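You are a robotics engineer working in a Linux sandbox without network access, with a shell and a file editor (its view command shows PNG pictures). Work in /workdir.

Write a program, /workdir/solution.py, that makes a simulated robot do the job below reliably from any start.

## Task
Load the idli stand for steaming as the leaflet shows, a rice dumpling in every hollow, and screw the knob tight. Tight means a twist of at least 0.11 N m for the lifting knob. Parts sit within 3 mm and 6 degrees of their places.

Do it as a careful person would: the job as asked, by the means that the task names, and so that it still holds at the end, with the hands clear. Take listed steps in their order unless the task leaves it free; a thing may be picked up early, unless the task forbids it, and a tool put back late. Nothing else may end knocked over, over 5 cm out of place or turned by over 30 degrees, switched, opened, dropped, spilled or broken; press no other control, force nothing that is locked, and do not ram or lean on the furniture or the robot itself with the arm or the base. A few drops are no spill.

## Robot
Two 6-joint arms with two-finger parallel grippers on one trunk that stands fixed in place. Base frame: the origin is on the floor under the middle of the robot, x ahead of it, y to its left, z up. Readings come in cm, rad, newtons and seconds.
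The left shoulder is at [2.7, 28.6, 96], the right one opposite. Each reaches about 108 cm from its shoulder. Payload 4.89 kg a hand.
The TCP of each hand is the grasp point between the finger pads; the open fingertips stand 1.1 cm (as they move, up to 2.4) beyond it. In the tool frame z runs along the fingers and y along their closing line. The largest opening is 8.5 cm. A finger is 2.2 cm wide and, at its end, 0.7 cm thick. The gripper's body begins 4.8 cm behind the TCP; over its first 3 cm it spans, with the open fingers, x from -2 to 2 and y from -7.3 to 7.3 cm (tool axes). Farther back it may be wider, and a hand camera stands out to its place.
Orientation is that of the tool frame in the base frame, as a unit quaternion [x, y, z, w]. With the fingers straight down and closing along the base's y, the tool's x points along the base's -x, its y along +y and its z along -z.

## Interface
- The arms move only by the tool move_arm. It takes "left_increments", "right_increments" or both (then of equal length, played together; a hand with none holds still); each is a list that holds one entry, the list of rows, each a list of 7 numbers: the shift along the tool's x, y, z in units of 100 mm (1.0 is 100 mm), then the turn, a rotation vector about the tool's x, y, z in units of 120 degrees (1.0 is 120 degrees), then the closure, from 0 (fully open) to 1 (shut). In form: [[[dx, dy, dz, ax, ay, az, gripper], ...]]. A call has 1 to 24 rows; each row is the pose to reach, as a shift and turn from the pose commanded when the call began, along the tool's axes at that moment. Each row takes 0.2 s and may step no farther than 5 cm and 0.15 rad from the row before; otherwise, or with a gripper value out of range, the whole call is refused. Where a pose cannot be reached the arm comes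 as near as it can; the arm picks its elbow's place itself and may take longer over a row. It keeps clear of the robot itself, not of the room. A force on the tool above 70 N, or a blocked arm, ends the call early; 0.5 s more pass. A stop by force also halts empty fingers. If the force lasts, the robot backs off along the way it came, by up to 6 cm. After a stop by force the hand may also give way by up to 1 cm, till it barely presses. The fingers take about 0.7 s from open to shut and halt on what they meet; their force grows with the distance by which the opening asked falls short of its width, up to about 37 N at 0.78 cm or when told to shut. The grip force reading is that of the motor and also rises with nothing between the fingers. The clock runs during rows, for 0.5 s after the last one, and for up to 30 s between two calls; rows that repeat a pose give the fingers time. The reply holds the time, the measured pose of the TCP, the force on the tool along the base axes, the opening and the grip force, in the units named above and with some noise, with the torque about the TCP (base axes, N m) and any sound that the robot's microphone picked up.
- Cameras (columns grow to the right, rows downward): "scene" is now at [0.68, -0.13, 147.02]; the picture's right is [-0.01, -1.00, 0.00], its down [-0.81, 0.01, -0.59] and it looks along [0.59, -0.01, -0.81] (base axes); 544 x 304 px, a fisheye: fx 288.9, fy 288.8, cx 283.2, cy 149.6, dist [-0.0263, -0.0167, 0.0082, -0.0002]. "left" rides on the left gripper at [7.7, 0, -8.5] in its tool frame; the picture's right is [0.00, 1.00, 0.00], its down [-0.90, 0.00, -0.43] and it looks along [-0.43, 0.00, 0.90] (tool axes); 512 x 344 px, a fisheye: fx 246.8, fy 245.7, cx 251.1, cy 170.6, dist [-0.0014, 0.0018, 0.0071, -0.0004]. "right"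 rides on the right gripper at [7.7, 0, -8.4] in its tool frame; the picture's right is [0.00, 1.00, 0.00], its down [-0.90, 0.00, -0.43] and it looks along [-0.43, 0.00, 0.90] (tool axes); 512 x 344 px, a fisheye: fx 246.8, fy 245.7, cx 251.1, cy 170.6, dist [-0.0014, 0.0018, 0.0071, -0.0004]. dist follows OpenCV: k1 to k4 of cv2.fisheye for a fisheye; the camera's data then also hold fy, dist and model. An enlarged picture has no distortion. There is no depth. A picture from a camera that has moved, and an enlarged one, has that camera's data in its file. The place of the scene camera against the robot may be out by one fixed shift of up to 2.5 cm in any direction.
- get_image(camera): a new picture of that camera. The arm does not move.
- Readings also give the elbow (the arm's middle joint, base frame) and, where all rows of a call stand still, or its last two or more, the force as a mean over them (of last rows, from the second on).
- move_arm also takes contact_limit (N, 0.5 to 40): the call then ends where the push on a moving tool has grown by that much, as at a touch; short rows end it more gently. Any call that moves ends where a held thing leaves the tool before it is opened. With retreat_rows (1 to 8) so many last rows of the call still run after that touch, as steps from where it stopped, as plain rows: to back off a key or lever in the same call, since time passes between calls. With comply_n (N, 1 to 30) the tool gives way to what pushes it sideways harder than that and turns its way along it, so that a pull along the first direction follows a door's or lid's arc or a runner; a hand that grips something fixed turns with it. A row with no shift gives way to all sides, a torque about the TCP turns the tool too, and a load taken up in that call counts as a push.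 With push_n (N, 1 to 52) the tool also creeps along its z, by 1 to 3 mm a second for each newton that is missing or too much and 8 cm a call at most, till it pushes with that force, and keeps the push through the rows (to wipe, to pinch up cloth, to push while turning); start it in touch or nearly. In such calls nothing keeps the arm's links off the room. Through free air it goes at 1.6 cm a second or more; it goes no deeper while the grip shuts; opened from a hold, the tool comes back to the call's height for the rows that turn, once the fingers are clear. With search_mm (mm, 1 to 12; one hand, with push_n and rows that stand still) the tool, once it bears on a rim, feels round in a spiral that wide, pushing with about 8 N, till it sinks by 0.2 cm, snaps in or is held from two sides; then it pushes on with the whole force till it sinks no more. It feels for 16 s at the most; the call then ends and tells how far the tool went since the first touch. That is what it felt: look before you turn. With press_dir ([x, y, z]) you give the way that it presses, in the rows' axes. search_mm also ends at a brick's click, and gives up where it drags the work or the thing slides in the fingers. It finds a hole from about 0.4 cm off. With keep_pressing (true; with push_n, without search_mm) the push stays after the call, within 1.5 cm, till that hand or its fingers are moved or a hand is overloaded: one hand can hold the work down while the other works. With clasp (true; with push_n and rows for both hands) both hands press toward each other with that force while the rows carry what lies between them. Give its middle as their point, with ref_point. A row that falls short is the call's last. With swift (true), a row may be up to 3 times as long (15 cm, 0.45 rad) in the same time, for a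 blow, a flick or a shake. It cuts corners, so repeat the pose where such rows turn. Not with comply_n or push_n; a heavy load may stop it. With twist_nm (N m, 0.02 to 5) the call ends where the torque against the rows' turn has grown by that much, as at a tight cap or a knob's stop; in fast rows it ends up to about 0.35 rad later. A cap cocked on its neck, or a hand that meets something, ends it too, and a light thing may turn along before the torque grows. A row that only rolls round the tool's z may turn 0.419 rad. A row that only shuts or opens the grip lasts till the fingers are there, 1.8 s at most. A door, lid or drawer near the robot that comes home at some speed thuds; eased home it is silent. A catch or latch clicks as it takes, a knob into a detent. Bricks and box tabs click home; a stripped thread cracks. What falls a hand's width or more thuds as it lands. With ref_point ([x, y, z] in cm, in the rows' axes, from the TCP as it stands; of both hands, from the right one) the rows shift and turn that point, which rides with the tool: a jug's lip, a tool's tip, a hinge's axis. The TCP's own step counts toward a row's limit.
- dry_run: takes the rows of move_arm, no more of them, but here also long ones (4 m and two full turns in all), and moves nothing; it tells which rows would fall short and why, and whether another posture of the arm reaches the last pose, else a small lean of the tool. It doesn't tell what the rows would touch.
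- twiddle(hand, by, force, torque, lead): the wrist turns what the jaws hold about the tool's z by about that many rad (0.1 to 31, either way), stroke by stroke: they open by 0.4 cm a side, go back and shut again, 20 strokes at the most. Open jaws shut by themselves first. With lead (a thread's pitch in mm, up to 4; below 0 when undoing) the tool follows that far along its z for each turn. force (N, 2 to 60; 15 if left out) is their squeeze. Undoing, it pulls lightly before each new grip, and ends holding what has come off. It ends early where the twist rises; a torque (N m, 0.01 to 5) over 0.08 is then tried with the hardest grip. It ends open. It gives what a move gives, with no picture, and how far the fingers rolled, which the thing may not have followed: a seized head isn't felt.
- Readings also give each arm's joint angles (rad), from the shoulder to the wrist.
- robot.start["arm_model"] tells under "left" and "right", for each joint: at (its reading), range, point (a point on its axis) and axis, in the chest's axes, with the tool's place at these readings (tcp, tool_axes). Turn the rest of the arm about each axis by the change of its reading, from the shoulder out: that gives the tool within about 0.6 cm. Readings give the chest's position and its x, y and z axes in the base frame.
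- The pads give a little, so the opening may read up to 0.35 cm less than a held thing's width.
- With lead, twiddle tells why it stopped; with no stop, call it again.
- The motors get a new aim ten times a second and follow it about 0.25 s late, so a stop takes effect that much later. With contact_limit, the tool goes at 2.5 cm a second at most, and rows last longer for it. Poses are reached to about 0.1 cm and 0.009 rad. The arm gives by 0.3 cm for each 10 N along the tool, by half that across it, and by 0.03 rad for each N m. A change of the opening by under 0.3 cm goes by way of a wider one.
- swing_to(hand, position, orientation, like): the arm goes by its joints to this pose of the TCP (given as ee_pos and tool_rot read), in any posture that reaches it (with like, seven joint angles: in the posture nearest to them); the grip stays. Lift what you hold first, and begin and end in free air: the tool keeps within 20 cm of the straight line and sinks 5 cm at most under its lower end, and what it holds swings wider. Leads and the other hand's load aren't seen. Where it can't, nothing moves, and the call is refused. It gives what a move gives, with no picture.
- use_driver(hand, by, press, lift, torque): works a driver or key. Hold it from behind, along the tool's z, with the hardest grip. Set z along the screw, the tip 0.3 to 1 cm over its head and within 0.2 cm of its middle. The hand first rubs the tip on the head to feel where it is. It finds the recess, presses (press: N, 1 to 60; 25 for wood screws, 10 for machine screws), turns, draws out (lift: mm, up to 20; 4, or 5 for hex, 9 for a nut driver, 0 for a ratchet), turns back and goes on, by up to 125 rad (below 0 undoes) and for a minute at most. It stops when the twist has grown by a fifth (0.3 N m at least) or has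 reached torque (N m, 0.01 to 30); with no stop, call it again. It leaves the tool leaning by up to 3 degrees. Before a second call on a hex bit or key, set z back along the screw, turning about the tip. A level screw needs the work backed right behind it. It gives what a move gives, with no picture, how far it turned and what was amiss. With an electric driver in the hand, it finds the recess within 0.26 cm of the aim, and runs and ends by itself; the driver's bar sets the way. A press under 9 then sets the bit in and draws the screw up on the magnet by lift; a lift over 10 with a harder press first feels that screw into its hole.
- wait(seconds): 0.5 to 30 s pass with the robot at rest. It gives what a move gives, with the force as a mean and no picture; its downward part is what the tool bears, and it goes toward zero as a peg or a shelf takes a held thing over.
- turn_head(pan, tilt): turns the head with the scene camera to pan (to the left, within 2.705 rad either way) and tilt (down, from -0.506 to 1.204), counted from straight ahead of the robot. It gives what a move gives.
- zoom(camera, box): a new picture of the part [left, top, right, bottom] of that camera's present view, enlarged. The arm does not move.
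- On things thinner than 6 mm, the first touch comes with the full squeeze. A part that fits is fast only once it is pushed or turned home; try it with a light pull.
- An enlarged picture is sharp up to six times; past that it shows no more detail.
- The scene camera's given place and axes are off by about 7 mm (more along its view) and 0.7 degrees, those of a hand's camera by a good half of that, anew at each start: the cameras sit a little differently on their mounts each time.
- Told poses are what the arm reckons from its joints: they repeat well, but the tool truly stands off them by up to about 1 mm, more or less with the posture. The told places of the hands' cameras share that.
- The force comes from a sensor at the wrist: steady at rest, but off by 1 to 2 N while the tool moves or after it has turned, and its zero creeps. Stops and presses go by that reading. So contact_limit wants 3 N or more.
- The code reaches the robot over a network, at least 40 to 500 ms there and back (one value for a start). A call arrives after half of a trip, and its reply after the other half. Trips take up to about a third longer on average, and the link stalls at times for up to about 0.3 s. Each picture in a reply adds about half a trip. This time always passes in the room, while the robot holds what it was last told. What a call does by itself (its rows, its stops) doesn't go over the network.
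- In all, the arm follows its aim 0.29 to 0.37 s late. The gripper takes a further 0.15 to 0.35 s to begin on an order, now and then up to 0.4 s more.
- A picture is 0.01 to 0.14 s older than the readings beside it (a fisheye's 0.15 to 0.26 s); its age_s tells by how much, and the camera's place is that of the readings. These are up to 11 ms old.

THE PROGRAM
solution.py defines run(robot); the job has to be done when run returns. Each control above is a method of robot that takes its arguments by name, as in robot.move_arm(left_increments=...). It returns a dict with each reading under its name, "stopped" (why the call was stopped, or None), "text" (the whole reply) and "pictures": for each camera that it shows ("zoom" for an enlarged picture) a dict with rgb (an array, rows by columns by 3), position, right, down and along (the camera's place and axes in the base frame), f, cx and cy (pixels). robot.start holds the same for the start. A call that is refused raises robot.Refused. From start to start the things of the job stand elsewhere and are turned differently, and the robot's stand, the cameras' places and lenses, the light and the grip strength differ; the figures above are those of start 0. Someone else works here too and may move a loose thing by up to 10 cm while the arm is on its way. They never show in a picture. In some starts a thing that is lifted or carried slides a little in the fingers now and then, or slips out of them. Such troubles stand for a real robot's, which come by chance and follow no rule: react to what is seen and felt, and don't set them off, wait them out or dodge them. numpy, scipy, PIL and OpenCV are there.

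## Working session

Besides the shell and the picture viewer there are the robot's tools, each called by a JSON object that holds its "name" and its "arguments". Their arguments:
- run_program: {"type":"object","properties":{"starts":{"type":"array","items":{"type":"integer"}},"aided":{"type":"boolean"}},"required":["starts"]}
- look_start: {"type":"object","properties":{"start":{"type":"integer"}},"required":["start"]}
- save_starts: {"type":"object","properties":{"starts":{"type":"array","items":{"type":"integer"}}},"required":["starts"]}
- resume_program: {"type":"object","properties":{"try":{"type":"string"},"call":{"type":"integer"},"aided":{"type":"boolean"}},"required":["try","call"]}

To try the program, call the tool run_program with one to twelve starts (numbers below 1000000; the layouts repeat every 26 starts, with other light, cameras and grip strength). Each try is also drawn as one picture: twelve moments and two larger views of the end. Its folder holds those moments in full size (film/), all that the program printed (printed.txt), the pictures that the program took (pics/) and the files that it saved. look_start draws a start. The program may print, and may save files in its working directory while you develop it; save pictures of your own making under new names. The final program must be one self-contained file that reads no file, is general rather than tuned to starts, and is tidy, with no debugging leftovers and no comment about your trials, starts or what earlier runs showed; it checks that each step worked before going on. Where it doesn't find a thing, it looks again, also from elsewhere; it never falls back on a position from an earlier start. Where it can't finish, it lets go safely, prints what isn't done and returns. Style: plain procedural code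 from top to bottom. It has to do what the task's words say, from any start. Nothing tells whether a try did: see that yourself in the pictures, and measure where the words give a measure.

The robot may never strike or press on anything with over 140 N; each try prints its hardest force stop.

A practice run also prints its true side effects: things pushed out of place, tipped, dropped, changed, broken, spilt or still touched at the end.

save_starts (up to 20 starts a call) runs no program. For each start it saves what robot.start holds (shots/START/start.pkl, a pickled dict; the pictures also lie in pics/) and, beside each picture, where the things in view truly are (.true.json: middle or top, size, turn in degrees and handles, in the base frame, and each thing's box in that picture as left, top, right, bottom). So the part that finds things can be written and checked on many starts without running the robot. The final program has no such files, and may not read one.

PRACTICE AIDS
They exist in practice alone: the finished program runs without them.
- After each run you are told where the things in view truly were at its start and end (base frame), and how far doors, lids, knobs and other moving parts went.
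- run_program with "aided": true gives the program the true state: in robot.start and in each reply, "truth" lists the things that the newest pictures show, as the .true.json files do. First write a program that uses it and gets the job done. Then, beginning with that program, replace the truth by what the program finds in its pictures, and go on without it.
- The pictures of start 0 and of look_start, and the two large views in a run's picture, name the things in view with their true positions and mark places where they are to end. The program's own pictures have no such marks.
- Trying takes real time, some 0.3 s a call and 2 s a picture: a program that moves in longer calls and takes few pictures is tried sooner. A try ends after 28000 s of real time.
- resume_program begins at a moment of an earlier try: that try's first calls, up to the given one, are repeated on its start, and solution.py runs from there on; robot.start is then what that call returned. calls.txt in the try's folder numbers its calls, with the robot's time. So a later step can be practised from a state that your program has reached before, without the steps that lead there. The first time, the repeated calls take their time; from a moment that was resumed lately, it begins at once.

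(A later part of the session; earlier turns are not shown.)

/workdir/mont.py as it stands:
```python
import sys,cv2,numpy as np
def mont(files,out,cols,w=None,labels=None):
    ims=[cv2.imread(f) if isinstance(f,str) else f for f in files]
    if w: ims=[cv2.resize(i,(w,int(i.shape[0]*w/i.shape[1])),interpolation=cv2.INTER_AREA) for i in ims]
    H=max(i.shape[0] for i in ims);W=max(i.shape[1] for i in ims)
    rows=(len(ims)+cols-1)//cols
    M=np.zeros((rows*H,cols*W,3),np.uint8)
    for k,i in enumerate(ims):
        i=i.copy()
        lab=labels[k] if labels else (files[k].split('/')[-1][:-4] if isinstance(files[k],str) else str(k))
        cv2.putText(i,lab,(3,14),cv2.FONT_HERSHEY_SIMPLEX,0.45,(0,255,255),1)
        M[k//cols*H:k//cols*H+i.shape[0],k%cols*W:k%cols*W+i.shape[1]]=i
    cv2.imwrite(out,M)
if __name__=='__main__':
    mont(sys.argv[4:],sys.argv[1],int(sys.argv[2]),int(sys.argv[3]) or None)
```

View /tmp/show.png

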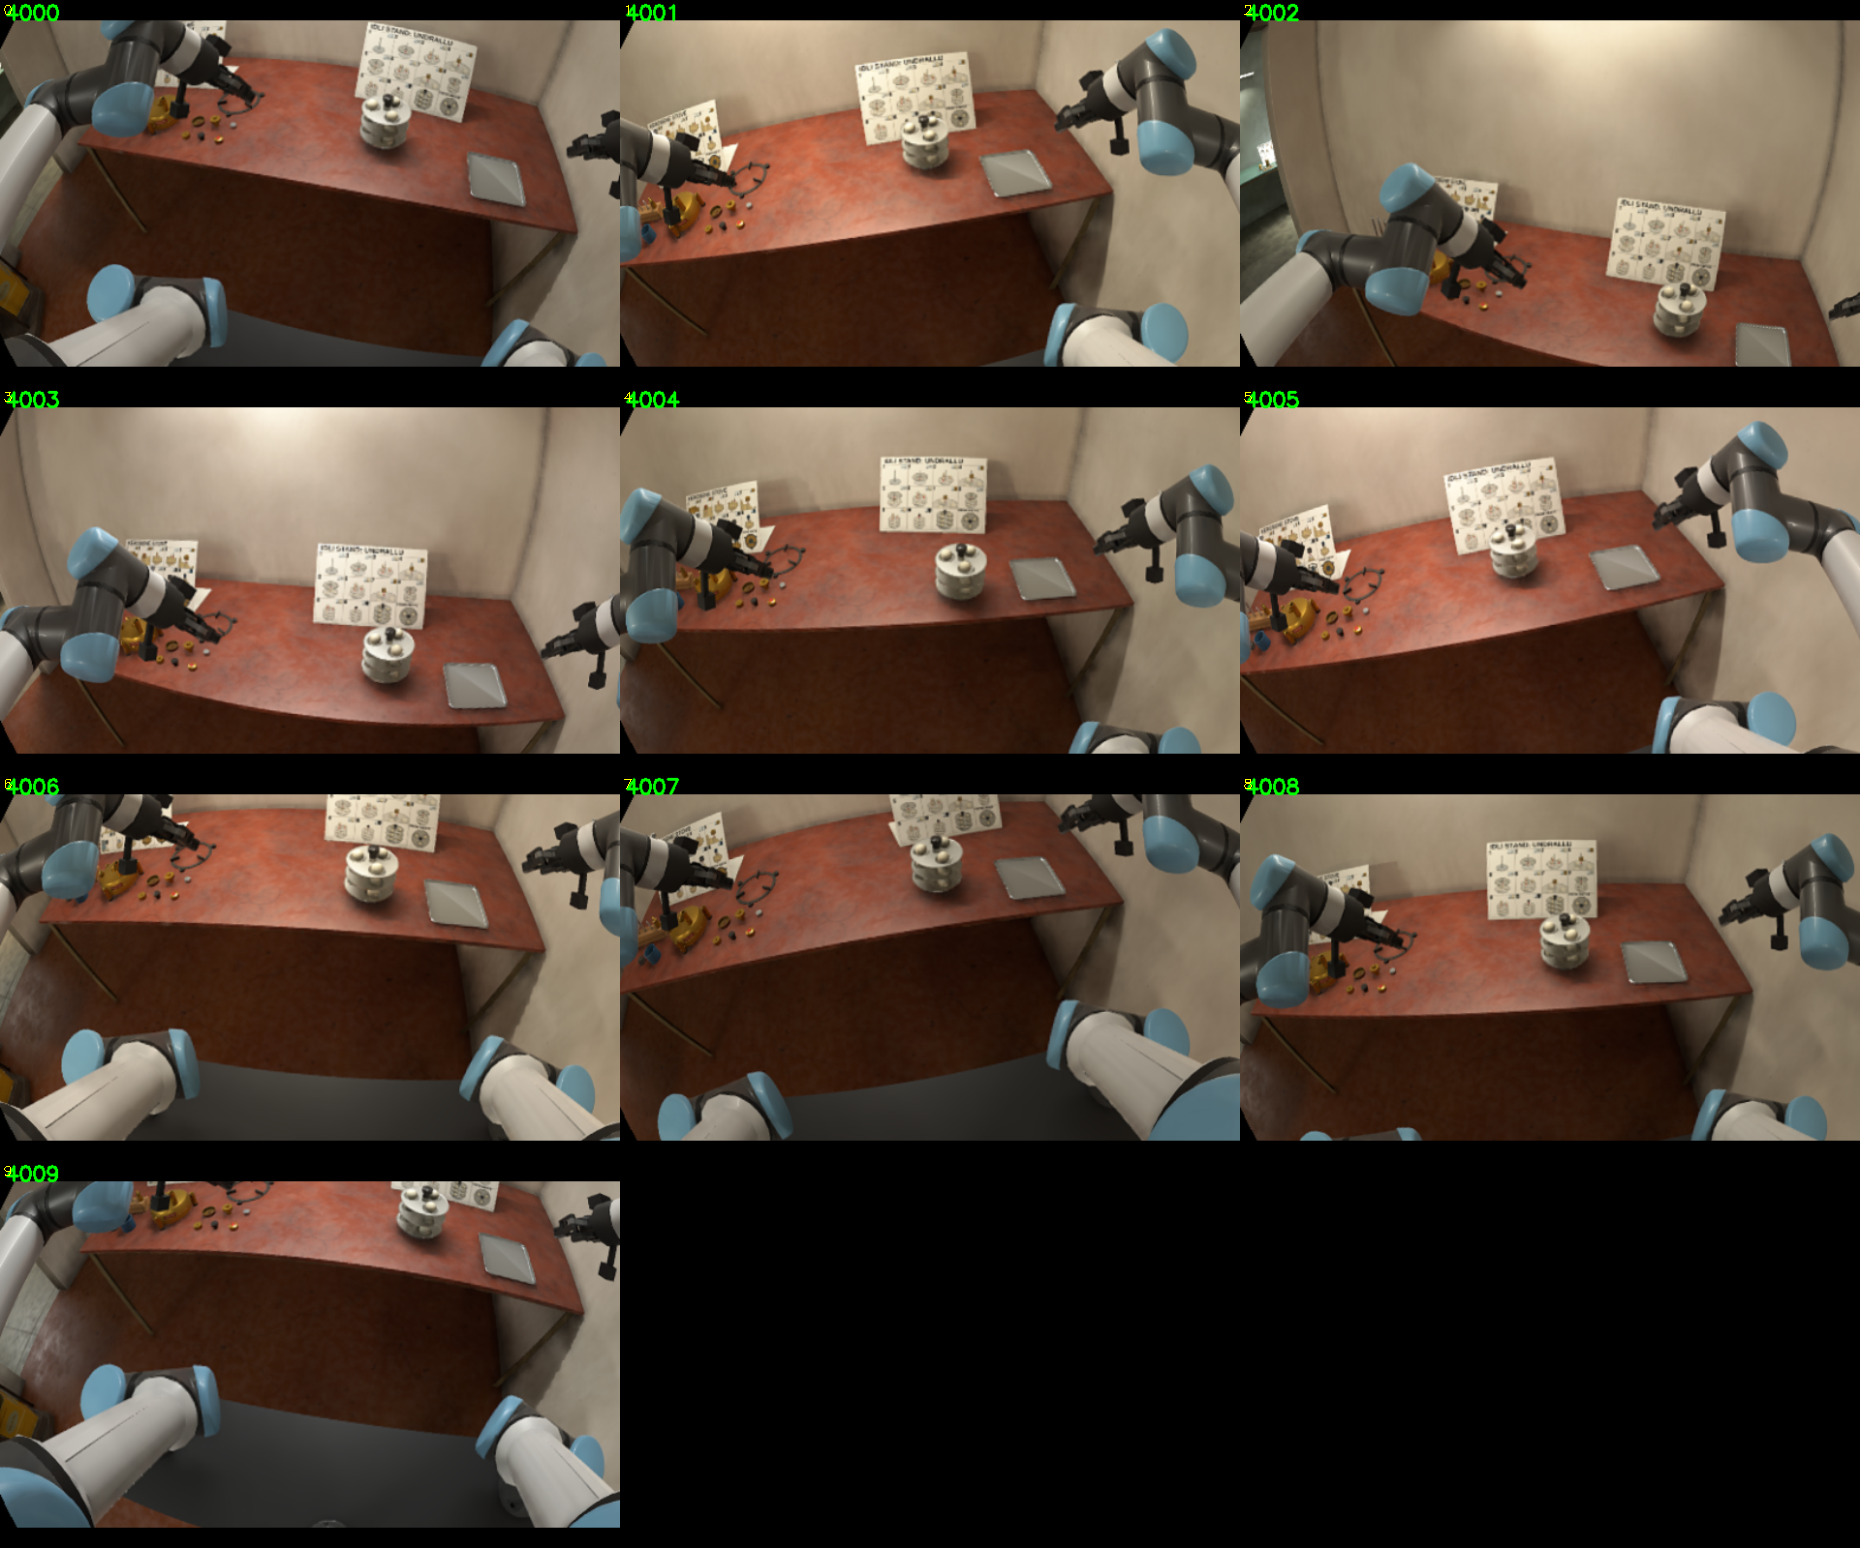

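```bash
cd /workdir && cat t_end.py && ls runs/047_start4000 runs/047_start4000/film
```

```text
import sys,glob,cv2
from mont import mont
ims=[]
for d in sys.argv[1:]:
    im=cv2.imread(d+'/film.png');h=im.shape[0]
    f=sorted(glob.glob(d+'/film/*.png'))
    a=cv2.imread([x for x in f][-1]);cv2.putText(a,d[-4:],(5,20),0,.7,(0,255,0),2);ims.append(a)
mont(ims,'/tmp/show.png',3,620)
runs/047_start4000:
calls.txt
film
film.png
pics
printed.txt
solution.py

runs/047_start4000/film:
00_0s.png
01_30s.png
02_75s.png
03_103s.png
04_135s.png
05_169s.png
06_244s.png
07_307s.png
08_385s.png
09_477s.png
10_700s.png
11_853s.png
```

```bash
cd /workdir; python3 lint.py; md5sum solution.py runs/047_start4000/solution.py
```

```text
shadows gap a
shadows along_path a
shadows send row
shadows plan_transfer a
shadows plan_righting row
unused set() long [] lines 1543
677785712174c794d93b5d5ca66b81e7  solution.py
677785712174c794d93b5d5ca66b81e7  runs/047_start4000/solution.py
```

{"name": "run_program", "arguments": {"starts": [4010,4011,4012,4013,4014,4015,4016,4017]}}

```text
start 4010: the program ran to its end; ended at 955 s after 343 calls; force stops 0; side effects: none; picture: runs/048_start4010/film.png
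truly, at the start (base frame, cm): stand foot middle [81.0, -4.5, 81.5], turned -91.0 degrees; idli plate middle [72.4, 14.4, 75.4], turned -101.0 degrees; rice dumpling middle [76.8, -44.7, 76.1], turned -80.0 degrees; rice dumpling middle [68.6, -17.2, 75.7], turned 94.0 degrees; rice dumpling middle [86.7, -18.6, 75.7], turned -152.0 degrees; brass spacer middle [74.7, -15.9, 74.9], turned 91.0 degrees; idli plate middle [70.4, 38.0, 75.4], turned 63.0 degrees; rice dumpling middle [70.5, -44.4, 76.1], turned 156.0 degrees; rice dumpling middle [91.3, -34.9, 75.7], turned -120.0 degrees; rice dumpling middle [69.5, -54.1, 75.7], turned -94.0 degrees; brass spacer middle [92.4, -2.4, 74.9], turned 133.0 degrees; idli plate middle [101.9, 26.6, 75.4], turned 2.0 degrees; rice dumpling middle [92.1, -9.6, 75.7], turned -23.0 degrees; rice dumpling middle [61.9, -37.3, 75.7], turned 64.0 degrees; rice dumpling middle [97.6, -36.4, 75.7], turned -97.0 degrees; lifting knob middle [83.2, -55.0, 75.7], turned 111.0 degrees
truly, at the end (base frame, cm): stand foot middle [81.0, -4.5, 81.5], turned -92.0 degrees; idli plate middle [81.0, -4.5, 77.0], turned -67.0 degrees; rice dumpling middle [81.3, 0.0, 87.0], turned 41.0 degrees; rice dumpling middle [76.8, -6.2, 77.6], turned 99.0 degrees; rice dumpling middle [84.5, -7.2, 77.6], turned -74.0 degrees; brass spacer middle [81.0, -4.5, 84.0], turned 97.0 degrees; idli plate middle [80.9, -4.4, 86.4], turned 52.0 degrees; rice dumpling middle [84.3, -7.1, 87.0], turned -126.0 degrees; rice dumpling middle [76.7, -6.2, 87.0], turned -56.0 degrees; brass spacer middle [81.0, -4.4, 79.3], turned 129.0 degrees; idli plate middle [80.9, -4.5, 81.7], turned -67.0 degrees; rice dumpling middle [81.5, -0.2, 77.6], turned -68.0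 degrees; rice dumpling middle [76.9, -6.3, 82.3], turned 88.0 degrees; rice dumpling middle [84.4, -7.2, 82.3], turned -119.0 degrees; lifting knob middle [81.0, -4.5, 89.5], turned 143.0 degrees
Looking again, as the fingers did not get hold of the plate.
The stand is loaded, and the knob took a twist of 0.17 N m.

start 4011: the program ran to its end; ended at 952 s after 348 calls; force stops 0; side effects: none; picture: runs/048_start4011/film.png
truly, at the start (base frame, cm): stand foot middle [88.2, -9.3, 81.5], turned -2.0 degrees; idli plate middle [71.4, 5.0, 75.4], turned -96.0 degrees; rice dumpling middle [92.4, -52.0, 75.7], turned -143.0 degrees; rice dumpling middle [90.7, -23.1, 75.7], turned 109.0 degrees; rice dumpling middle [66.2, -56.5, 75.7], turned 0.0 degrees; brass spacer middle [73.4, -59.3, 74.9], turned -70.0 degrees; idli plate middle [67.1, 33.0, 75.4], turned -139.0 degrees; rice dumpling middle [81.3, -20.2, 75.7], turned 167.0 degrees; rice dumpling middle [69.3, -26.7, 75.7], turned -95.0 degrees; rice dumpling middle [62.2, -28.3, 75.7], turned 131.0 degrees; brass spacer middle [71.2, -9.8, 74.9], turned 179.0 degrees; idli plate middle [94.3, 27.3, 75.4], turned -55.0 degrees; rice dumpling middle [65.4, -12.0, 75.7], turned -107.0 degrees; rice dumpling middle [83.2, -38.0, 76.1], turned 42.0 degrees; rice dumpling middle [90.9, -36.7, 75.7], turned 43.0 degrees; lifting knob middle [106.3, -49.3, 75.7], turned -59.0 degrees
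truly, at the end (base frame, cm): stand foot middle [86.5, -9.4, 81.5], turned -2.0 degrees; idli plate middle [86.4, -9.5, 77.0], turned -69.0 degrees; rice dumpling middle [89.7, -12.5, 87.0], turned -126.0 degrees; rice dumpling middle [82.3, -10.8, 87.0], turned 53.0 degrees; idli plate middle [86.5, -9.5, 86.4], turned 169.0 degrees; rice dumpling middle [87.1, -4.9, 77.6], turned 127.0 degrees; rice dumpling middle [87.2, -5.1, 87.0], turned 166.0 degrees; brass spacer middle [86.5, -9.4, 79.3], turned 169.0 degrees; idli plate middle [86.5, -9.5, 81.7], turned -70.0 degrees; rice dumpling middle [82.2, -10.9, 77.6], turned -107.0 degrees; rice dumpling middle [82.2, -11.0, 82.3], turned 60.0 degrees; lifting knob middle [86.5, -9.4, 89.5], turned -73.0 degrees
Looking again, as the fingers did not get hold of the plate.
The stand is loaded, and the knob took a twist of 0.16 N m.

start 4012: the program ran to its end; ended at 780 s after 304 calls; force stops 0; side effects: none; picture: runs/048_start4012/film.png
truly, at the start (base frame, cm): stand foot middle [90.1, -7.5, 81.5], turned -32.0 degrees; idli plate middle [71.2, 6.6, 75.4], turned -86.0 degrees; rice dumpling middle [65.9, -26.9, 75.7], turned -73.0 degrees; rice dumpling middle [92.4, -22.0, 75.7], turned -124.0 degrees; rice dumpling middle [62.6, -50.3, 75.7], turned 70.0 degrees; brass spacer middle [69.6, -17.5, 74.9], turned -129.0 degrees; idli plate middle [70.9, 26.3, 75.4], turned 178.0 degrees; rice dumpling middle [91.6, -35.7, 75.7], turned 83.0 degrees; rice dumpling middle [67.1, -57.9, 75.7], turned -99.0 degrees; rice dumpling middle [77.5, -55.4, 75.7], turned 53.0 degrees; brass spacer middle [75.3, -27.8, 74.9], turned -113.0 degrees; idli plate middle [89.7, 16.9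, 75.4], turned -92.0 degrees; rice dumpling middle [92.6, -46.3, 75.7], turned -76.0 degrees; rice dumpling middle [90.7, -28.2, 75.7], turned 94.0 degrees; rice dumpling middle [100.7, -35.2, 75.7], turned 157.0 degrees; lifting knob middle [107.8, -44.4, 75.7], turned 12.0 degrees
truly, at the end (base frame, cm): stand foot middle [86.3, -8.0, 81.5], turned -32.0 degrees; idli plate middle [86.3, -7.9, 77.0], turned -79.0 degrees; rice dumpling middle [81.9, -8.7, 77.6], turned -57.0 degrees; rice dumpling middle [89.3, -11.2, 87.0], turned 66.0 degrees; brass spacer middle [86.3, -7.9, 79.3], turned -125.0 degrees; idli plate middle [86.3, -8.0, 86.4], turned 162.0 degrees; rice dumpling middle [81.9, -8.8, 87.0], turned -59.0 degrees; rice dumpling middle [87.6, -3.7, 87.0], turned 136.0 degrees; idli plate middle [86.3, -8.0, 81.7], turned -78.0 degrees; rice dumpling middle [81.9, -8.7, 82.3], turned -53.0 degrees; rice dumpling middle [89.1, -11.2, 82.3], turned -164.0 degrees; lifting knob middle [86.3, -8.0, 89.5], turned 8.0 degrees
The stand is loaded, and the knob took a twist of 0.17 N m.

start 4013: the program ran to its end; ended at 853 s after 299 calls; force stops 0; side effects: none; picture: runs/048_start4013/film.png
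truly, at the start (base frame, cm): stand foot middle [85.0, -13.9, 81.5], turned -170.0 degrees; idli plate middle [74.9, 7.3, 75.4], turned 34.0 degrees; rice dumpling middle [100.1, -34.5, 75.7], turned -179.0 degrees; rice dumpling middle [66.9, -30.5, 75.7], turned 158.0 degrees; rice dumpling middle [67.9, -21.3, 75.7], turned 58.0 degrees; brass spacer middle [95.0, -35.2, 74.9], turned 4.0 degrees; idli plate middle [95.1, 35.1, 75.4], turned -145.0 degrees; rice dumpling middle [69.4, -8.1, 75.7], turned 153.0 degrees; rice dumpling middle [71.2, -55.1, 75.7], turned 39.0 degrees; rice dumpling middle [72.8, -14.6, 75.7], turned 130.0 degrees; brass spacer middle [95.4, -43.3, 74.9], turned -131.0 degrees; idli plate middle [97.3, 8.8, 75.4], turned -90.0 degrees; rice dumpling middle [67.3, -48.4, 75.7], turned -53.0 degrees; rice dumpling middle [80.9, -44.8, 76.1], turned -63.0 degrees; rice dumpling middle [96.9, -48.9, 75.7], turned -19.0 degrees; lifting knob middle [96.5, -6.5, 75.7], turned -83.0 degrees
truly, at the end (base frame, cm): stand foot middle [85.0, -14.4, 81.5], turned -171.0 degrees; idli plate middle [85.0, -14.4, 77.0], turned 54.0 degrees; rice dumpling middle [80.8, -16.3, 77.6], turned 58.0 degrees; idli plate middle [85.0, -14.4, 86.4], turned 172.0 degrees; rice dumpling middle [88.6, -17.2, 77.6], turned -143.0 degrees; rice dumpling middle [80.9, -16.2, 87.0], turned 71.0 degrees; rice dumpling middle [85.4, -10.2, 77.6], turned 85.0 degrees; idli plate middle [85.0, -14.4, 81.7], turned -68.0 degrees; rice dumpling middle [85.7, -10.1, 87.0], turned -7.0 degrees; rice dumpling middle [80.7, -16.2, 82.3], turned 24.0 degrees; rice dumpling middle [88.4, -17.3, 87.0], turned 1.0 degrees; lifting knob middle [85.0, -14.4, 89.5],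 turned -77.0 degrees
The stand is loaded, and the knob took a twist of 0.16 N m.

start 4014: the program ran to its end; ended at 952 s after 332 calls; force stops 0; side effects: none; picture: runs/048_start4014/film.png
truly, at the start (base frame, cm): stand foot middle [83.9, -9.4, 81.5], turned -86.0 degrees; idli plate middle [76.7, 11.0, 75.4], turned -112.0 degrees; rice dumpling middle [68.8, -20.4, 75.7], turned -106.0 degrees; rice dumpling middle [81.0, -56.6, 75.7], turned 161.0 degrees; rice dumpling middle [107.8, -38.0, 75.7], turned 147.0 degrees; brass spacer middle [81.5, -21.9, 74.9], turned -16.0 degrees; idli plate middle [78.4, 37.9, 75.4], turned 76.0 degrees; rice dumpling middle [97.2, -34.2, 75.7], turned -70.0 degrees; rice dumpling middle [72.8, -3.3, 75.7], turned -126.0 degrees; rice dumpling middle [73.4, -50.3, 75.7], turned 42.0 degrees; brass spacer middle [93.4, -27.7, 74.9], turned 41.0 degrees; idli plate middle [101.7, 26.9, 75.4], turned -36.0 degrees; rice dumpling middle [70.1, -9.8, 75.7], turned 63.0 degrees; rice dumpling middle [84.9, -40.3, 76.1], turned 25.0 degrees; rice dumpling middle [95.3, -12.9, 75.7], turned 63.0 degrees; lifting knob middle [94.2, -40.5, 75.7], turned 33.0 degrees
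truly, at the end (base frame, cm): stand foot middle [83.9, -9.3, 81.5], turned -86.0 degrees; idli plate middle [83.9, -9.4, 77.0], turned -66.0 degrees; rice dumpling middle [87.6, -12.1, 82.3], turned -134.0 degrees; rice dumpling middle [79.8, -11.2, 87.0], turned -165.0 degrees; rice dumpling middle [87.3, -12.1, 87.0], turned 146.0 degrees; idli plate middle [83.9, -9.4, 86.4], turned 53.0 degrees; rice dumpling middle [87.6, -11.8, 77.6], turned -68.0 degrees; rice dumpling middle [84.6, -5.0, 87.0], turned 145.0 degrees; idli plate middle [83.9, -9.4, 81.7], turned -65.0 degrees; rice dumpling middle [79.9, -11.3, 77.6], turned 59.0 degrees; rice dumpling middle [80.0, -11.4, 82.3], turned 50.0 degrees; rice dumpling middle [84.4, -5.1, 77.6], turned 22.0 degrees; lifting knob middle [83.9, -9.3, 89.5], turned 24.0 degrees
Looking again, as the plate slipped out of the fingers.
The stand is loaded, and the knob took a twist of 0.16 N m.

start 4015: the program ran to its end; ended at 813 s after 324 calls; force stops 0; side effects: none; picture: runs/048_start4015/film.png
truly, at the start (base frame, cm): stand foot middle [77.6, -19.4, 81.5], turned -96.0 degrees; idli plate middle [70.7, 9.1, 75.4], turned -94.0 degrees; rice dumpling middle [65.9, -19.4, 75.7], turned 67.0 degrees; rice dumpling middle [62.8, -33.7, 75.8], turned 44.0 degrees; rice dumpling middle [72.9, -46.0, 76.1], turned 161.0 degrees; brass spacer middle [82.1, -55.4, 74.9], turned 156.0 degrees; idli plate middle [77.2, 34.0, 75.4], turned 176.0 degrees; rice dumpling middle [102.0, -55.5, 75.7], turned 128.0 degrees; rice dumpling middle [62.5, -53.5, 75.7], turned 110.0 degrees; rice dumpling middle [75.7, -30.3, 75.7], turned -140.0 degrees; brass spacer middle [91.1, -26.3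, 74.9], turned 163.0 degrees; idli plate middle [92.1, 14.8, 75.4], turned -87.0 degrees; rice dumpling middle [74.5, -4.0, 75.7], turned 51.0 degrees; rice dumpling middle [87.1, -31.8, 75.7], turned -4.0 degrees; rice dumpling middle [91.9, -47.5, 75.7], turned 1.0 degrees; lifting knob middle [85.6, -3.7, 75.7], turned 65.0 degrees
truly, at the end (base frame, cm): stand foot middle [77.6, -19.3, 81.5], turned -95.0 degrees; idli plate middle [77.6, -19.3, 77.0], turned -81.0 degrees; rice dumpling middle [80.4, -22.8, 77.6], turned 121.0 degrees; rice dumpling middle [73.2, -20.2, 82.3], turned -172.0 degrees; idli plate middle [77.5, -19.4, 86.4], turned 159.0 degrees; rice dumpling middle [73.1, -20.2, 87.0], turned 149.0 degrees; rice dumpling middle [80.4, -23.0, 87.0], turned 104.0 degrees; idli plate middle [77.6, -19.3, 81.7], turned -82.0 degrees; rice dumpling middle [79.2, -15.4, 82.3], turned -10.0 degrees; rice dumpling middle [73.3, -20.3, 77.6], turned 7.0 degrees; rice dumpling middle [79.1, -15.2, 87.0], turned 38.0 degrees; lifting knob middle [77.6, -19.3, 89.5], turned 13.0 degrees
The stand is loaded, and the knob took a twist of 0.17 N m.

start 4016: the program ran to its end; ended at 759 s after 293 calls; force stops 0; side effects: none; picture: runs/048_start4016/film.png
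truly, at the start (base frame, cm): stand foot middle [73.4, -22.1, 81.5], turned -73.0 degrees; idli plate middle [71.2, 9.7, 75.4], turned -167.0 degrees; rice dumpling middle [70.3, -9.1, 75.7], turned 72.0 degrees; rice dumpling middle [86.0, -15.2, 75.7], turned 149.0 degrees; rice dumpling middle [68.8, -61.4, 75.7], turned -162.0 degrees; brass spacer middle [62.3, -27.5, 74.9], turned -166.0 degrees; idli plate middle [75.3, 34.7, 75.4], turned 5.0 degrees; rice dumpling middle [62.3, -40.1, 75.7], turned -6.0 degrees; rice dumpling middle [71.3, -39.0, 76.1], turned -143.0 degrees; rice dumpling middle [103.6, -46.3, 75.7], turned -160.0 degrees; brass spacer middle [83.8, -8.2, 74.9], turned -7.0 degrees; idli plate middle [90.6, 4.5, 75.4], turned 91.0 degrees; rice dumpling middle [90.0, -43.6, 75.7], turned 56.0 degrees; rice dumpling middle [101.8, -40.5, 75.7], turned 94.0 degrees; rice dumpling middle [90.9, -58.8, 75.7], turned -17.0 degrees; lifting knob middle [89.3, -9.0, 75.7], turned 156.0 degrees
truly, at the end (base frame, cm): stand foot middle [73.4, -22.2, 81.5], turned -74.0 degrees; idli plate middle [73.4, -22.2, 81.7], turned 164.0 degrees; rice dumpling middle [74.3, -18.1, 77.6], turned 17.0 degrees; rice dumpling middle [76.6, -25.5, 77.6], turned -148.0 degrees; rice dumpling middle [76.3, -25.6, 87.0], turned -137.0 degrees; brass spacer middle [73.4, -22.3, 79.3], turned -153.0 degrees; idli plate middle [73.3, -22.2, 86.4], turned -77.0 degrees; rice dumpling middle [69.0, -23.7, 77.6], turned -131.0 degrees; rice dumpling middle [74.7, -18.2, 87.0], turned -117.0 degrees; brass spacer middle [73.4, -22.3, 84.0], turned -18.0 degrees; idli plate middle [73.4, -22.3, 77.0], turned 46.0 degrees; rice dumpling middle [69.1, -23.5,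 82.3], turned 106.0 degrees; rice dumpling middle [69.0, -23.3, 87.0], turned 3.0 degrees; lifting knob middle [73.4, -22.2, 89.5], turned 120.0 degrees
The stand is loaded, and the knob took a twist of 0.18 N m.

start 4017: the program ran to its end; ended at 1064 s after 426 calls; force stops 0; side effects: none; picture: runs/048_start4017/film.png
truly, at the start (base frame, cm): stand foot middle [86.2, -15.2, 81.5], turned 91.0 degrees; idli plate middle [69.7, -14.7, 75.4], turned -179.0 degrees; rice dumpling middle [88.8, -32.0, 75.7], turned 3.0 degrees; rice dumpling middle [77.3, -56.6, 75.7], turned 90.0 degrees; rice dumpling middle [69.6, -35.7, 76.1], turned 153.0 degrees; brass spacer middle [63.6, -28.3, 74.9], turned -110.0 degrees; idli plate middle [70.5, 30.7, 75.4], turned -16.0 degrees; rice dumpling middle [79.8, -34.8, 76.1], turned 12.0 degrees; rice dumpling middle [63.9, -52.8, 75.7], turned -65.0 degrees; rice dumpling middle [111.8, -47.1, 75.7], turned 165.0 degrees; brass spacer middle [89.7, -25.1, 74.9], turned -143.0 degrees; idli plate middle [88.9, 3.1, 75.4], turned -165.0 degrees; rice dumpling middle [63.5, -42.3, 75.7], turned 164.0 degrees; rice dumpling middle [101.9, -53.4, 75.7], turned -79.0 degrees; rice dumpling middle [79.3, -26.6, 75.7], turned 111.0 degrees; lifting knob middle [94.9, -35.2, 75.7], turned -45.0 degrees
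truly, at the end (base frame, cm): stand foot middle [88.5, -14.5, 81.5], turned 87.0 degrees; idli plate middle [88.5, -14.5, 81.7], turned 167.0 degrees; rice dumpling middle [91.7, -17.4, 87.0], turned 112.0 degrees; rice dumpling middle [89.5, -10.2, 82.3], turned 179.0 degrees; idli plate middle [88.4, -14.5, 86.4], turned -73.0 degrees; rice dumpling middle [84.3, -15.7, 77.6], turned 102.0 degrees; rice dumpling middle [84.1, -16.0, 87.0], turned -63.0 degrees; rice dumpling middle [84.2, -15.6, 82.3], turned -179.0 degrees; idli plate middle [88.5, -14.5, 77.0], turned 167.0 degrees; rice dumpling middle [89.5, -10.1, 87.0], turned -39.0 degrees; rice dumpling middle [89.5, -10.1, 77.6], turned 71.0 degrees; lifting knob middle [88.5, -14.5, 89.5], turned -84.0 degrees
Looking again, as the plate slipped out of the fingers.
Looking again, as the knob slipped out of the fingers.
The stand is loaded, and the knob took a twist of 0.17 N m.
```

```bash
cd /workdir; python3 t_end.py runs/048_start* ; wc -l solution.py; sed -n 1,330p solution.py
```

```text
1543 solution.py
"""Load the idli stand in the leaflet's order and screw its knob tight.

Lengths are in cm and angles in rad. A pose is [x, y, z, heading, lean]: the TCP, the
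direction in which the fingers point, and how far they lean from straight down. The
closing line of the fingers is always level.
"""
import itertools

import cv2
import numpy as np
from scipy.spatial.transform import Rotation

DEG = np.pi / 180
THIRD = 2 * np.pi / 3

# The table and the parts; heights count from a part's own underside.
TABLE = 74.0
FOOT_R, FOOT_H, COLLAR_H, ROD_R, ROD_H, PITCH_MM = 6.04, 0.85, 1.6, 0.4, 15.1, 1.25
PLATE_R, PLATE_H, FACE_H, RIM_H, HUB_R, BORE_R = 7.75, 2.8, 1.32, 1.5, 1.05, 0.44
HOLLOW_R, HOLLOW_OUT, NEST_H = 2.45, 4.47, 0.38
SPACER_H = 1.9
KNOB_R, KNOB_H = 1.7, 3.5
BALL_R, BALL_H = 1.76, 1.68
TRAY_SIDE, TRAY_H, TRAY_FLOOR = 20.0, 1.4, 0.4
LEAFLET_DEPTH, LEAFLET_WIDTH, LEAFLET_H = 19.3, 42.0, 26.5
TIER = PLATE_H + SPACER_H

# The round edges of the parts: x, y, radius, height of the near and of the far half, number of points.
CIRCLES = {"foot": [(0, 0, FOOT_R, FOOT_H, FOOT_H, 48)],
           "plate": [(0, 0, PLATE_R, 1.2, RIM_H, 48), (0, 0, BORE_R, PLATE_H, 2.55, 12)]
           + [(HOLLOW_OUT * np.cos(a), HOLLOW_OUT * np.sin(a), HOLLOW_R, FACE_H, FACE_H, 24)
              for a in THIRD * np.arange(3)],
           "spacer": [(0, 0, HUB_R, 1.93, 1.97, 32), (0, 0, BORE_R, 1.8, 1.7, 16)],
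           "knob": [(0, 0, 1.64, 1.95, 3.25, 40)]}
CIRCLES["rim"] = CIRCLES["plate"][:1]
SLIDE = np.eye(6)[:2]
SLIDE_AND_TURN = np.diag([1, 1, 0, 0, 0, 0.2])[[0, 1, 5]]
ROCK = np.diag([0.3, 0.3, 0.1, 0.05, 0.05, 0.2])
TUMBLE = np.diag([0.3, 0.3, 0.3, 0.05, 0.05, 0.2])

# The parts that can fall over, as cylinders about their middles (radius, from, to), and how they rest (tilt, height).
DRUMS = {"spacer": [(HUB_R, -0.95, 0.95), (BORE_R, -0.95, 0.95)],
         "knob": [(HUB_R, -1.8, 0.1), (1.66, 0.15, 1.45), (BORE_R, -1.8, 0)]}
RESTS = {"spacer": [(0, 0.95), (90, 1.0)], "knob": [(0, 1.75), (73, 1.5), (90, 1.65), (180, 1.85)]}

# Views from several sides: heading and lean of the hand, slant of the line of sight, camera height.
CALIBRATION_VIEWS = [(-70, 20, 35, 26), (0, 35, 48, 23), (70, 20, 35, 26), (0, 10, 33, 36)]
CLOSE_VIEWS = [(-55, 25, 38, 20), (0, 15, 22, 22), (55, 25, 38, 20)]

# Views all round the near side of the stand: the hand and its heading.
LOW_VIEWS = [("left", -70), ("left", -15), ("right", -15), ("right", 35), ("right", 85)]

# The search: its area and grid, and the radius and height of the round patch that each small part makes.
AREA_X, AREA_Y, CELL = (57.0, 134.0), (-90.0, 56.0), 0.4
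SURVEY_BOXES = {"left": [[190, 10, 380, 200], [50, 65, 240, 255]],
                "right": [[62, 12, 252, 202], [185, 25, 375, 215], [300, 45, 490, 235]]}
SURVEY_SPOTS = {"right": [(74, -22), (100, -20), (100, -50), (74, -50)],
                "left": [(74, 4), (100, 6), (100, 30), (74, 30)]}
FINGERS_ROW = 200
FILLED = 0.92
COUNT = {"plate": 3, "dumpling": 9, "spacer": 2, "knob": 1}
BLOB = {"dumpling": (1.75, 1.7), "spacer": (1.15, 1.1), "knob": (1.65, 2.3)}

# How each part is held: a point of the tool, the height on the part's axis where it goes, and the part's width there.
GRIP = {"foot": (np.array([0, 0, 0.8]), 12.5, 0.8), "plate": (np.array([0.95, 0, 2.37]), 1.58, 2.0),
        "spacer": (np.array([0.95, 0, 2.37]), 0.3, 2.05), "knob": (np.array([0, 0, 1.2]), 2.6, 3.35),
        "dumpling": (np.array([0, 0, 1.4]), BALL_H, 3.5)}
LEANS = {"foot": [25, 30, 35, 40, 45], "plate": [36, 32, 28, 40, 24, 44], "spacer": [27, 22, 32, 38, 44, 50],
         "knob": [15, 8, 22, 30, 38, 44, 50], "dumpling": [22, 15, 28, 8, 34, 40, 46, 52]}
HEADINGS = np.arange(-100, 101, 4) * DEG
HOVER, PLAY, DROP, THREAD_H, PINCH_H = 11.0, 0.75, 0.45, 0.7, 1.5

# Where the knob is dabbed down round the rod's tip (ahead, aside), its twist in N m, with margins over 0.11,
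# and how far the hand bears down on it to keep the stand from turning along.
DABS = sorted(((0.2 * column + 0.1 * (row % 2), 0.18 * row) for column in range(-4, 5) for row in range(-2, 3)),
              key=lambda dab: np.hypot(dab[0], 1.8 * dab[1]))[:30]
TWIST_AIM, TWIST_LEAST, BEAR_DOWN = 0.16, 0.13, 0.25

# The most setbacks in a row, and the most times that the stand is moved.
PATIENCE, SHIFTS = 8, 5

# The arms.
SIDE = {"left": -1, "right": 1}
OTHER = {"left": "right", "right": "left"}
UPPER_ARM, FOREARM, WRIST_OFFSET, WRIST_LINK, TOOL_LENGTH = 42.5, 39.2, 13.4, 10.0, 24.2
FULL_OPENING = 8.5
CAMERA = np.array([7.7, 0, -8.5])
UPRIGHT_REACH = 87.0
REST = {"left": np.array([46.0, 30.0, 114.0, -25 * DEG, 35 * DEG]),
        "right": np.array([47.0, -38.0, 114.0, 10 * DEG, 35 * DEG])}


def wrap(angle, period=2 * np.pi):
    return (angle + period / 2) % period - period / 2


def unit(vectors):
    return vectors / np.linalg.norm(vectors, axis=-1, keepdims=True)


def bearing(angle):
    return np.stack([np.cos(angle), np.sin(angle), np.zeros_like(angle)], -1)


def spokes(count):
    return bearing(np.linspace(0, 2 * np.pi, count, endpoint=False))


def raised(pose, height):
    return pose + np.array([0, 0, height, 0, 0])


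def gap(a, b):
    return np.hypot(a[0] - b[0], a[1] - b[1])


# ---------------------------------------------------------------- the arm's geometry

def axes_of(pose):
    """The tool's x, y and z as columns, for one pose or an array of poses."""
    ch, sh = np.cos(pose[..., 3]), np.sin(pose[..., 3])
    cl, sl = np.cos(pose[..., 4]), np.sin(pose[..., 4])
    return np.stack([np.stack([-ch * cl, -sh * cl, -sl], -1),
                     np.stack([-sh, ch, 0 * ch], -1),
                     np.stack([ch * sl, sh * sl, -cl], -1)], -1)


def poses_at(point, in_tool, headings, leans):
    """All poses with these headings and leans that put a point of the tool on a point of the room."""
    poses = np.array([[0, 0, 0, h, l] for l in np.atleast_1d(leans) for h in np.atleast_1d(headings)], float)
    poses[:, :3] = point - axes_of(poses) @ in_tool
    return poses


def shoulder(hand):
    return np.array([6.0, -42.0 * SIDE[hand], 96.0])


def straight_heading(hand, point):
    """The heading at which the fingers point along the arm."""
    way = point[:2] - shoulder(hand)[:2]
    return np.arctan2(way[1], way[0]) - SIDE[hand] * np.arcsin(WRIST_OFFSET / np.hypot(*way))


def posture(hand, poses):
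    """The stretch that the arm has to spare (below 0: out of reach) and its two wrist housings."""
    axes = axes_of(poses)
    along = axes[..., 2]
    wrist = poses[:, :3] - TOOL_LENGTH * along - shoulder(hand)
    span = np.maximum(np.hypot(wrist[:, 0], wrist[:, 1]), WRIST_OFFSET + 1)
    plane = np.arctan2(wrist[:, 1], wrist[:, 0]) - SIDE[hand] * np.arcsin(WRIST_OFFSET / span)
    normal = bearing(plane + np.pi / 2)
    link = unit(np.cross(along, normal))
    inner = wrist - WRIST_LINK * link
    outer = inner - SIDE[hand] * WRIST_OFFSET * normal
    spare = UPPER_ARM + FOREARM - 0.4 - np.linalg.norm(outer, axis=1)
    roll = np.arccos(np.clip(-np.sum(link * axes[..., 0], 1), -1, 1))
    awkward = (roll > 2.75) | (np.abs(np.sum(along * normal, 1)) > 0.8) | (span < 24)
    return np.where(awkward, -9.0, spare), inner + shoulder(hand), outer + shoulder(hand)


def tip_length(opening):
    """How far the fingertips stand beyond the TCP."""
    return 2.4 - 1.3 * ((opening - 1) / 7.5) ** 2


def hand_balls(opening):
    """The gripper as balls [x, y, z, radius] in the tool frame."""
    half, tip = opening / 2, tip_length(opening)
    finger = [[x, half + 0.35, tip - 0.35, 0.38] for x in (-0.75, 0, 0.75)]
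    finger += [[x, half + 0.65, tip - back, 0.72] for x in (-0.45, 0.45) for back in (1.4, 2.2, 3.1)]
    finger += [[0, half + 1.1, tip - 4.4, 1.3], [0, half + 2.2, tip - 5.3, 1.3], [0, half / 2 + 3.8, -5.8, 1.4],
               [0, 5.0, -8.3, 1.6], [0, 2.3, -8.0, 2.1], [-4.4, 0.8, -9.7, 1.25], [-4.4, 0.8, -11.2, 1.25]]
    finger += [[x, half / 2 + 1.2, -5.0, 0.9] for x in (-1.0, 1.0)]
    finger += [[x, half / 2 + y, z, 0.55] for x in (-1.45, 1.45) for y, z in ((1.3, -4.9), (0.9, -5.7), (0.7, -6.4))]
    body = [[0, 0, -7.6, 2.0], [8.0, 0, -10.2, 2.0], [5.0, 0, -11.6, 1.0], [0, 0, -24.2, 5.0]]
    body += [[0, 0, z, 4.0] for z in (-13.0, -16.0, -20.0)]
    return np.array(finger + [[x, -y, z, r] for x, y, z, r in finger] + body)


def in_box_axes(x, y, box):
    """Distances from the two middle lines of a rectangle [x, y, turn, half depth, half width]."""
    x, y, c, s = x - box[0], y - box[1], np.cos(box[2]), np.sin(box[2])
    return np.abs(c * x + s * y), np.abs(c * y - s * x)


def outside_box(x, y, box):
    ahead, aside = in_box_axes(x, y, box)
    return np.maximum(ahead - box[3], aside - box[4])


def distances(job, points, posts):
    """From each point to the wall, the tray's rim, the leaflet or a post [x, y, radius, top, rounding]."""
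    x, y, z = np.moveaxis(points - [0, 0, TABLE], -1, 0)
    least = y - job["wall"]
    for post_x, post_y, radius, top, rounding in posts:
        out, over = np.hypot(x - post_x, y - post_y) - radius, z + TABLE - top
        outside = np.hypot(np.maximum(out, 0), np.maximum(over, 0))
        least = np.minimum(least, outside + np.minimum(np.maximum(out, over), 0) - rounding)
    if job["tray"] is not None:
        least = np.minimum(least, np.hypot(outside_box(x, y, job["tray"]) + 0.3, np.maximum(z - TRAY_H + 0.4, 0)) - 0.4)
    if job["leaflet"] is not None:
        ahead, aside = in_box_axes(x, y, job["leaflet"])
        slope = unit(np.array([LEAFLET_DEPTH / 2, LEAFLET_H]))
        off_face = ahead * slope[1] - (LEAFLET_H - z) * slope[0]
        past_ridge = np.maximum((z - LEAFLET_H) * slope[1] - ahead * slope[0], 0)
        past_side = np.maximum(aside - LEAFLET_WIDTH / 2, 0)
        least = np.minimum(least, np.sqrt(off_face ** 2 + past_ridge ** 2 + past_side ** 2) - 1)
    return least


def clearance(job, hand, poses, balls, posts):
    """The least gap that the hand's balls and the wrist keep, for each pose."""
    _, inner, outer = posture(hand, poses)
    points = poses[:, None, :3] + np.einsum("nij,kj->nki", axes_of(poses), balls[:, :3])
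    points = np.concatenate([points, inner[:, None], outer[:, None], (inner + outer)[:, None] / 2], 1)
    radii = np.concatenate([balls[:, 3], [6.0, 7.0, 5.0]])
    behind = np.concatenate([balls[:, 2] < -7, [True] * 3])
    least = np.minimum(distances(job, points, posts), np.where(behind, points[..., 2] - TABLE, 99))
    return np.min(least - radii - 0.3 * behind, 1)


def along_path(poses, step, turn=0.12):
    """Poses at even steps along straight legs through the given poses, without the first."""
    legs = []
    for a, b in zip(poses[:-1], poses[1:]):
        count = int(np.ceil(max(np.linalg.norm(b[:3] - a[:3]) / step, np.hypot(*(b[3:] - a[3:])) / turn, 1)))
        legs.append(a + (b - a) * np.linspace(0, 1, count + 1)[1:, None])
    return np.concatenate(legs)


# ---------------------------------------------------------------- moving

def tool_axes(job, hand):
    return Rotation.from_quat(job["now"][hand + "_tool_rot"]).as_matrix()


def pose_of(job, hand):
    axes = tool_axes(job, hand)
    heading = straight_heading(hand, np.array(job["now"][hand + "_ee_pos"]))
    heading += wrap(np.arctan2(-axes[0, 1], axes[1, 1]) - heading)
    lean = np.arctan2(axes[:, 2] @ bearing(heading), -axes[2, 2])
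    return np.array([*job["now"][hand + "_ee_pos"], heading, lean])


def send(job, hand, rows, **options):
    rows = [[float(v) for v in row] + [float(job["closure"][hand])] for row in rows]
    job["now"] = job["robot"].move_arm(**{hand + "_increments": [rows]}, **options)
    return job["now"]["stopped"]


def move(job, hand, poses, step=3.5, **options):
    """Go through the poses on straight legs and come to rest. Gives the reason if the arm was stopped."""
    path = list(along_path([pose_of(job, hand), *poses], step))
    path += [path[-1]] * 2
    place, axes = np.array(job["now"][hand + "_ee_pos"]), tool_axes(job, hand)
    for first in range(0, len(path), 24):
        part = path[first:first + 24]
        rows = [[*(axes.T @ (pose[:3] - place) / 10),
                 *(Rotation.from_matrix(axes.T @ axes_of(pose)).as_rotvec() / THIRD)] for pose in part]
        stopped = send(job, hand, rows, **options)
        if stopped:
            return stopped
        place, axes = part[-1][:3], axes_of(part[-1])
    return None


def set_fingers(job, hand, opening):
    job["closure"][hand] = np.clip(1 - opening / FULL_OPENING, 0, 1)
    send(job, hand, [[0] * 6] * 3)
    return job["now"][hand + "_grip_width"]


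# ---------------------------------------------------------------- pictures and outlines

def prepared(raw, tool):
    """A picture with its told camera data and the tool's axes at that time."""
    logs = np.log(raw["rgb"].astype(np.float32) + 8)
    return {"told": (np.array(raw["position"]), np.array([raw["right"], raw["down"], raw["along"]]).T),
            "tool": tool, "rgb": raw["rgb"].astype(np.float32), "dist": raw.get("dist"),
            "focal": np.array([raw["f"], raw.get("fy", raw["f"])]), "centre": np.array([raw["cx"], raw["cy"]]),
            "colour": np.dstack([logs[..., 0] - logs[..., 1], logs[..., 1] - logs[..., 2], logs[..., 1]])}


def mounted(pic, mount):
    """The picture with the camera's shift and turn on its mount put right."""
    position, axes = pic["told"]
    pic["position"] = position + pic["tool"] @ mount[:3]
    pic["axes"] = Rotation.from_rotvec(pic["tool"] @ mount[3:]).as_matrix() @ axes
    return pic


def project(pic, points):
    local = (points - pic["position"]) @ pic["axes"]
    aside = np.hypot(local[..., 0], local[..., 1]) + 1e-9
    angle = np.minimum(np.arctan2(aside, local[..., 2]), 1.5)
    if pic["dist"] is None:
        bent = np.tan(angle)
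    else:
        bent = angle * np.polyval([*pic["dist"][::-1], 1], angle ** 2)
    return local[..., :2] * (bent / aside)[..., None] * pic["focal"] + pic["centre"]


def sample(pic, layer, points):
    """The values of a layer of the picture where the points appear; nan outside it."""
    pixels = project(pic, points).astype(np.float32).reshape(-1, 2)
    padded = np.pad(pixels, ((0, -len(pixels) % 512), (0, 0))).reshape(-1, 512, 2)
    values = cv2.remap(pic[layer], padded, None, cv2.INTER_LINEAR, borderValue=[np.nan] * 4)
    return values.reshape(padded.size // 2, -1)[:len(pixels)].reshape(points.shape[:-1] + pic[layer].shape[2:])


def round_ways(pic, centres, count):
    """Directions all round the line of sight to each centre."""
    sight = unit(centres - pic["position"])[..., None, :]
    across = unit(np.cross(sight, [0, 0, 1]))
    angles = np.linspace(0, 2 * np.pi, count, endpoint=False)[:, None]
    return np.cos(angles) * across + np.sin(angles) * np.cross(across, sight)


def outline(pic, kind, base, axes):
    """Points on the edges that a part shows, and the ways out across them, square to the line of sight."""
    if kind == "dumpling":
        centre = base + [0, 0, BALL_H]
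        ways = round_ways(pic, centre, 32)
        return centre + BALL_R * ways, ways
    eye, points, tangents = (pic["position"] - base) @ axes, [], []
    for x, y, radius, near, far, count in CIRCLES[kind]:
        out = spokes(count)
        circle = [x, y, 0] + radius * out
        circle[:, 2] = np.where(np.sum(out * (eye - circle), 1) > 0, near, far)
```

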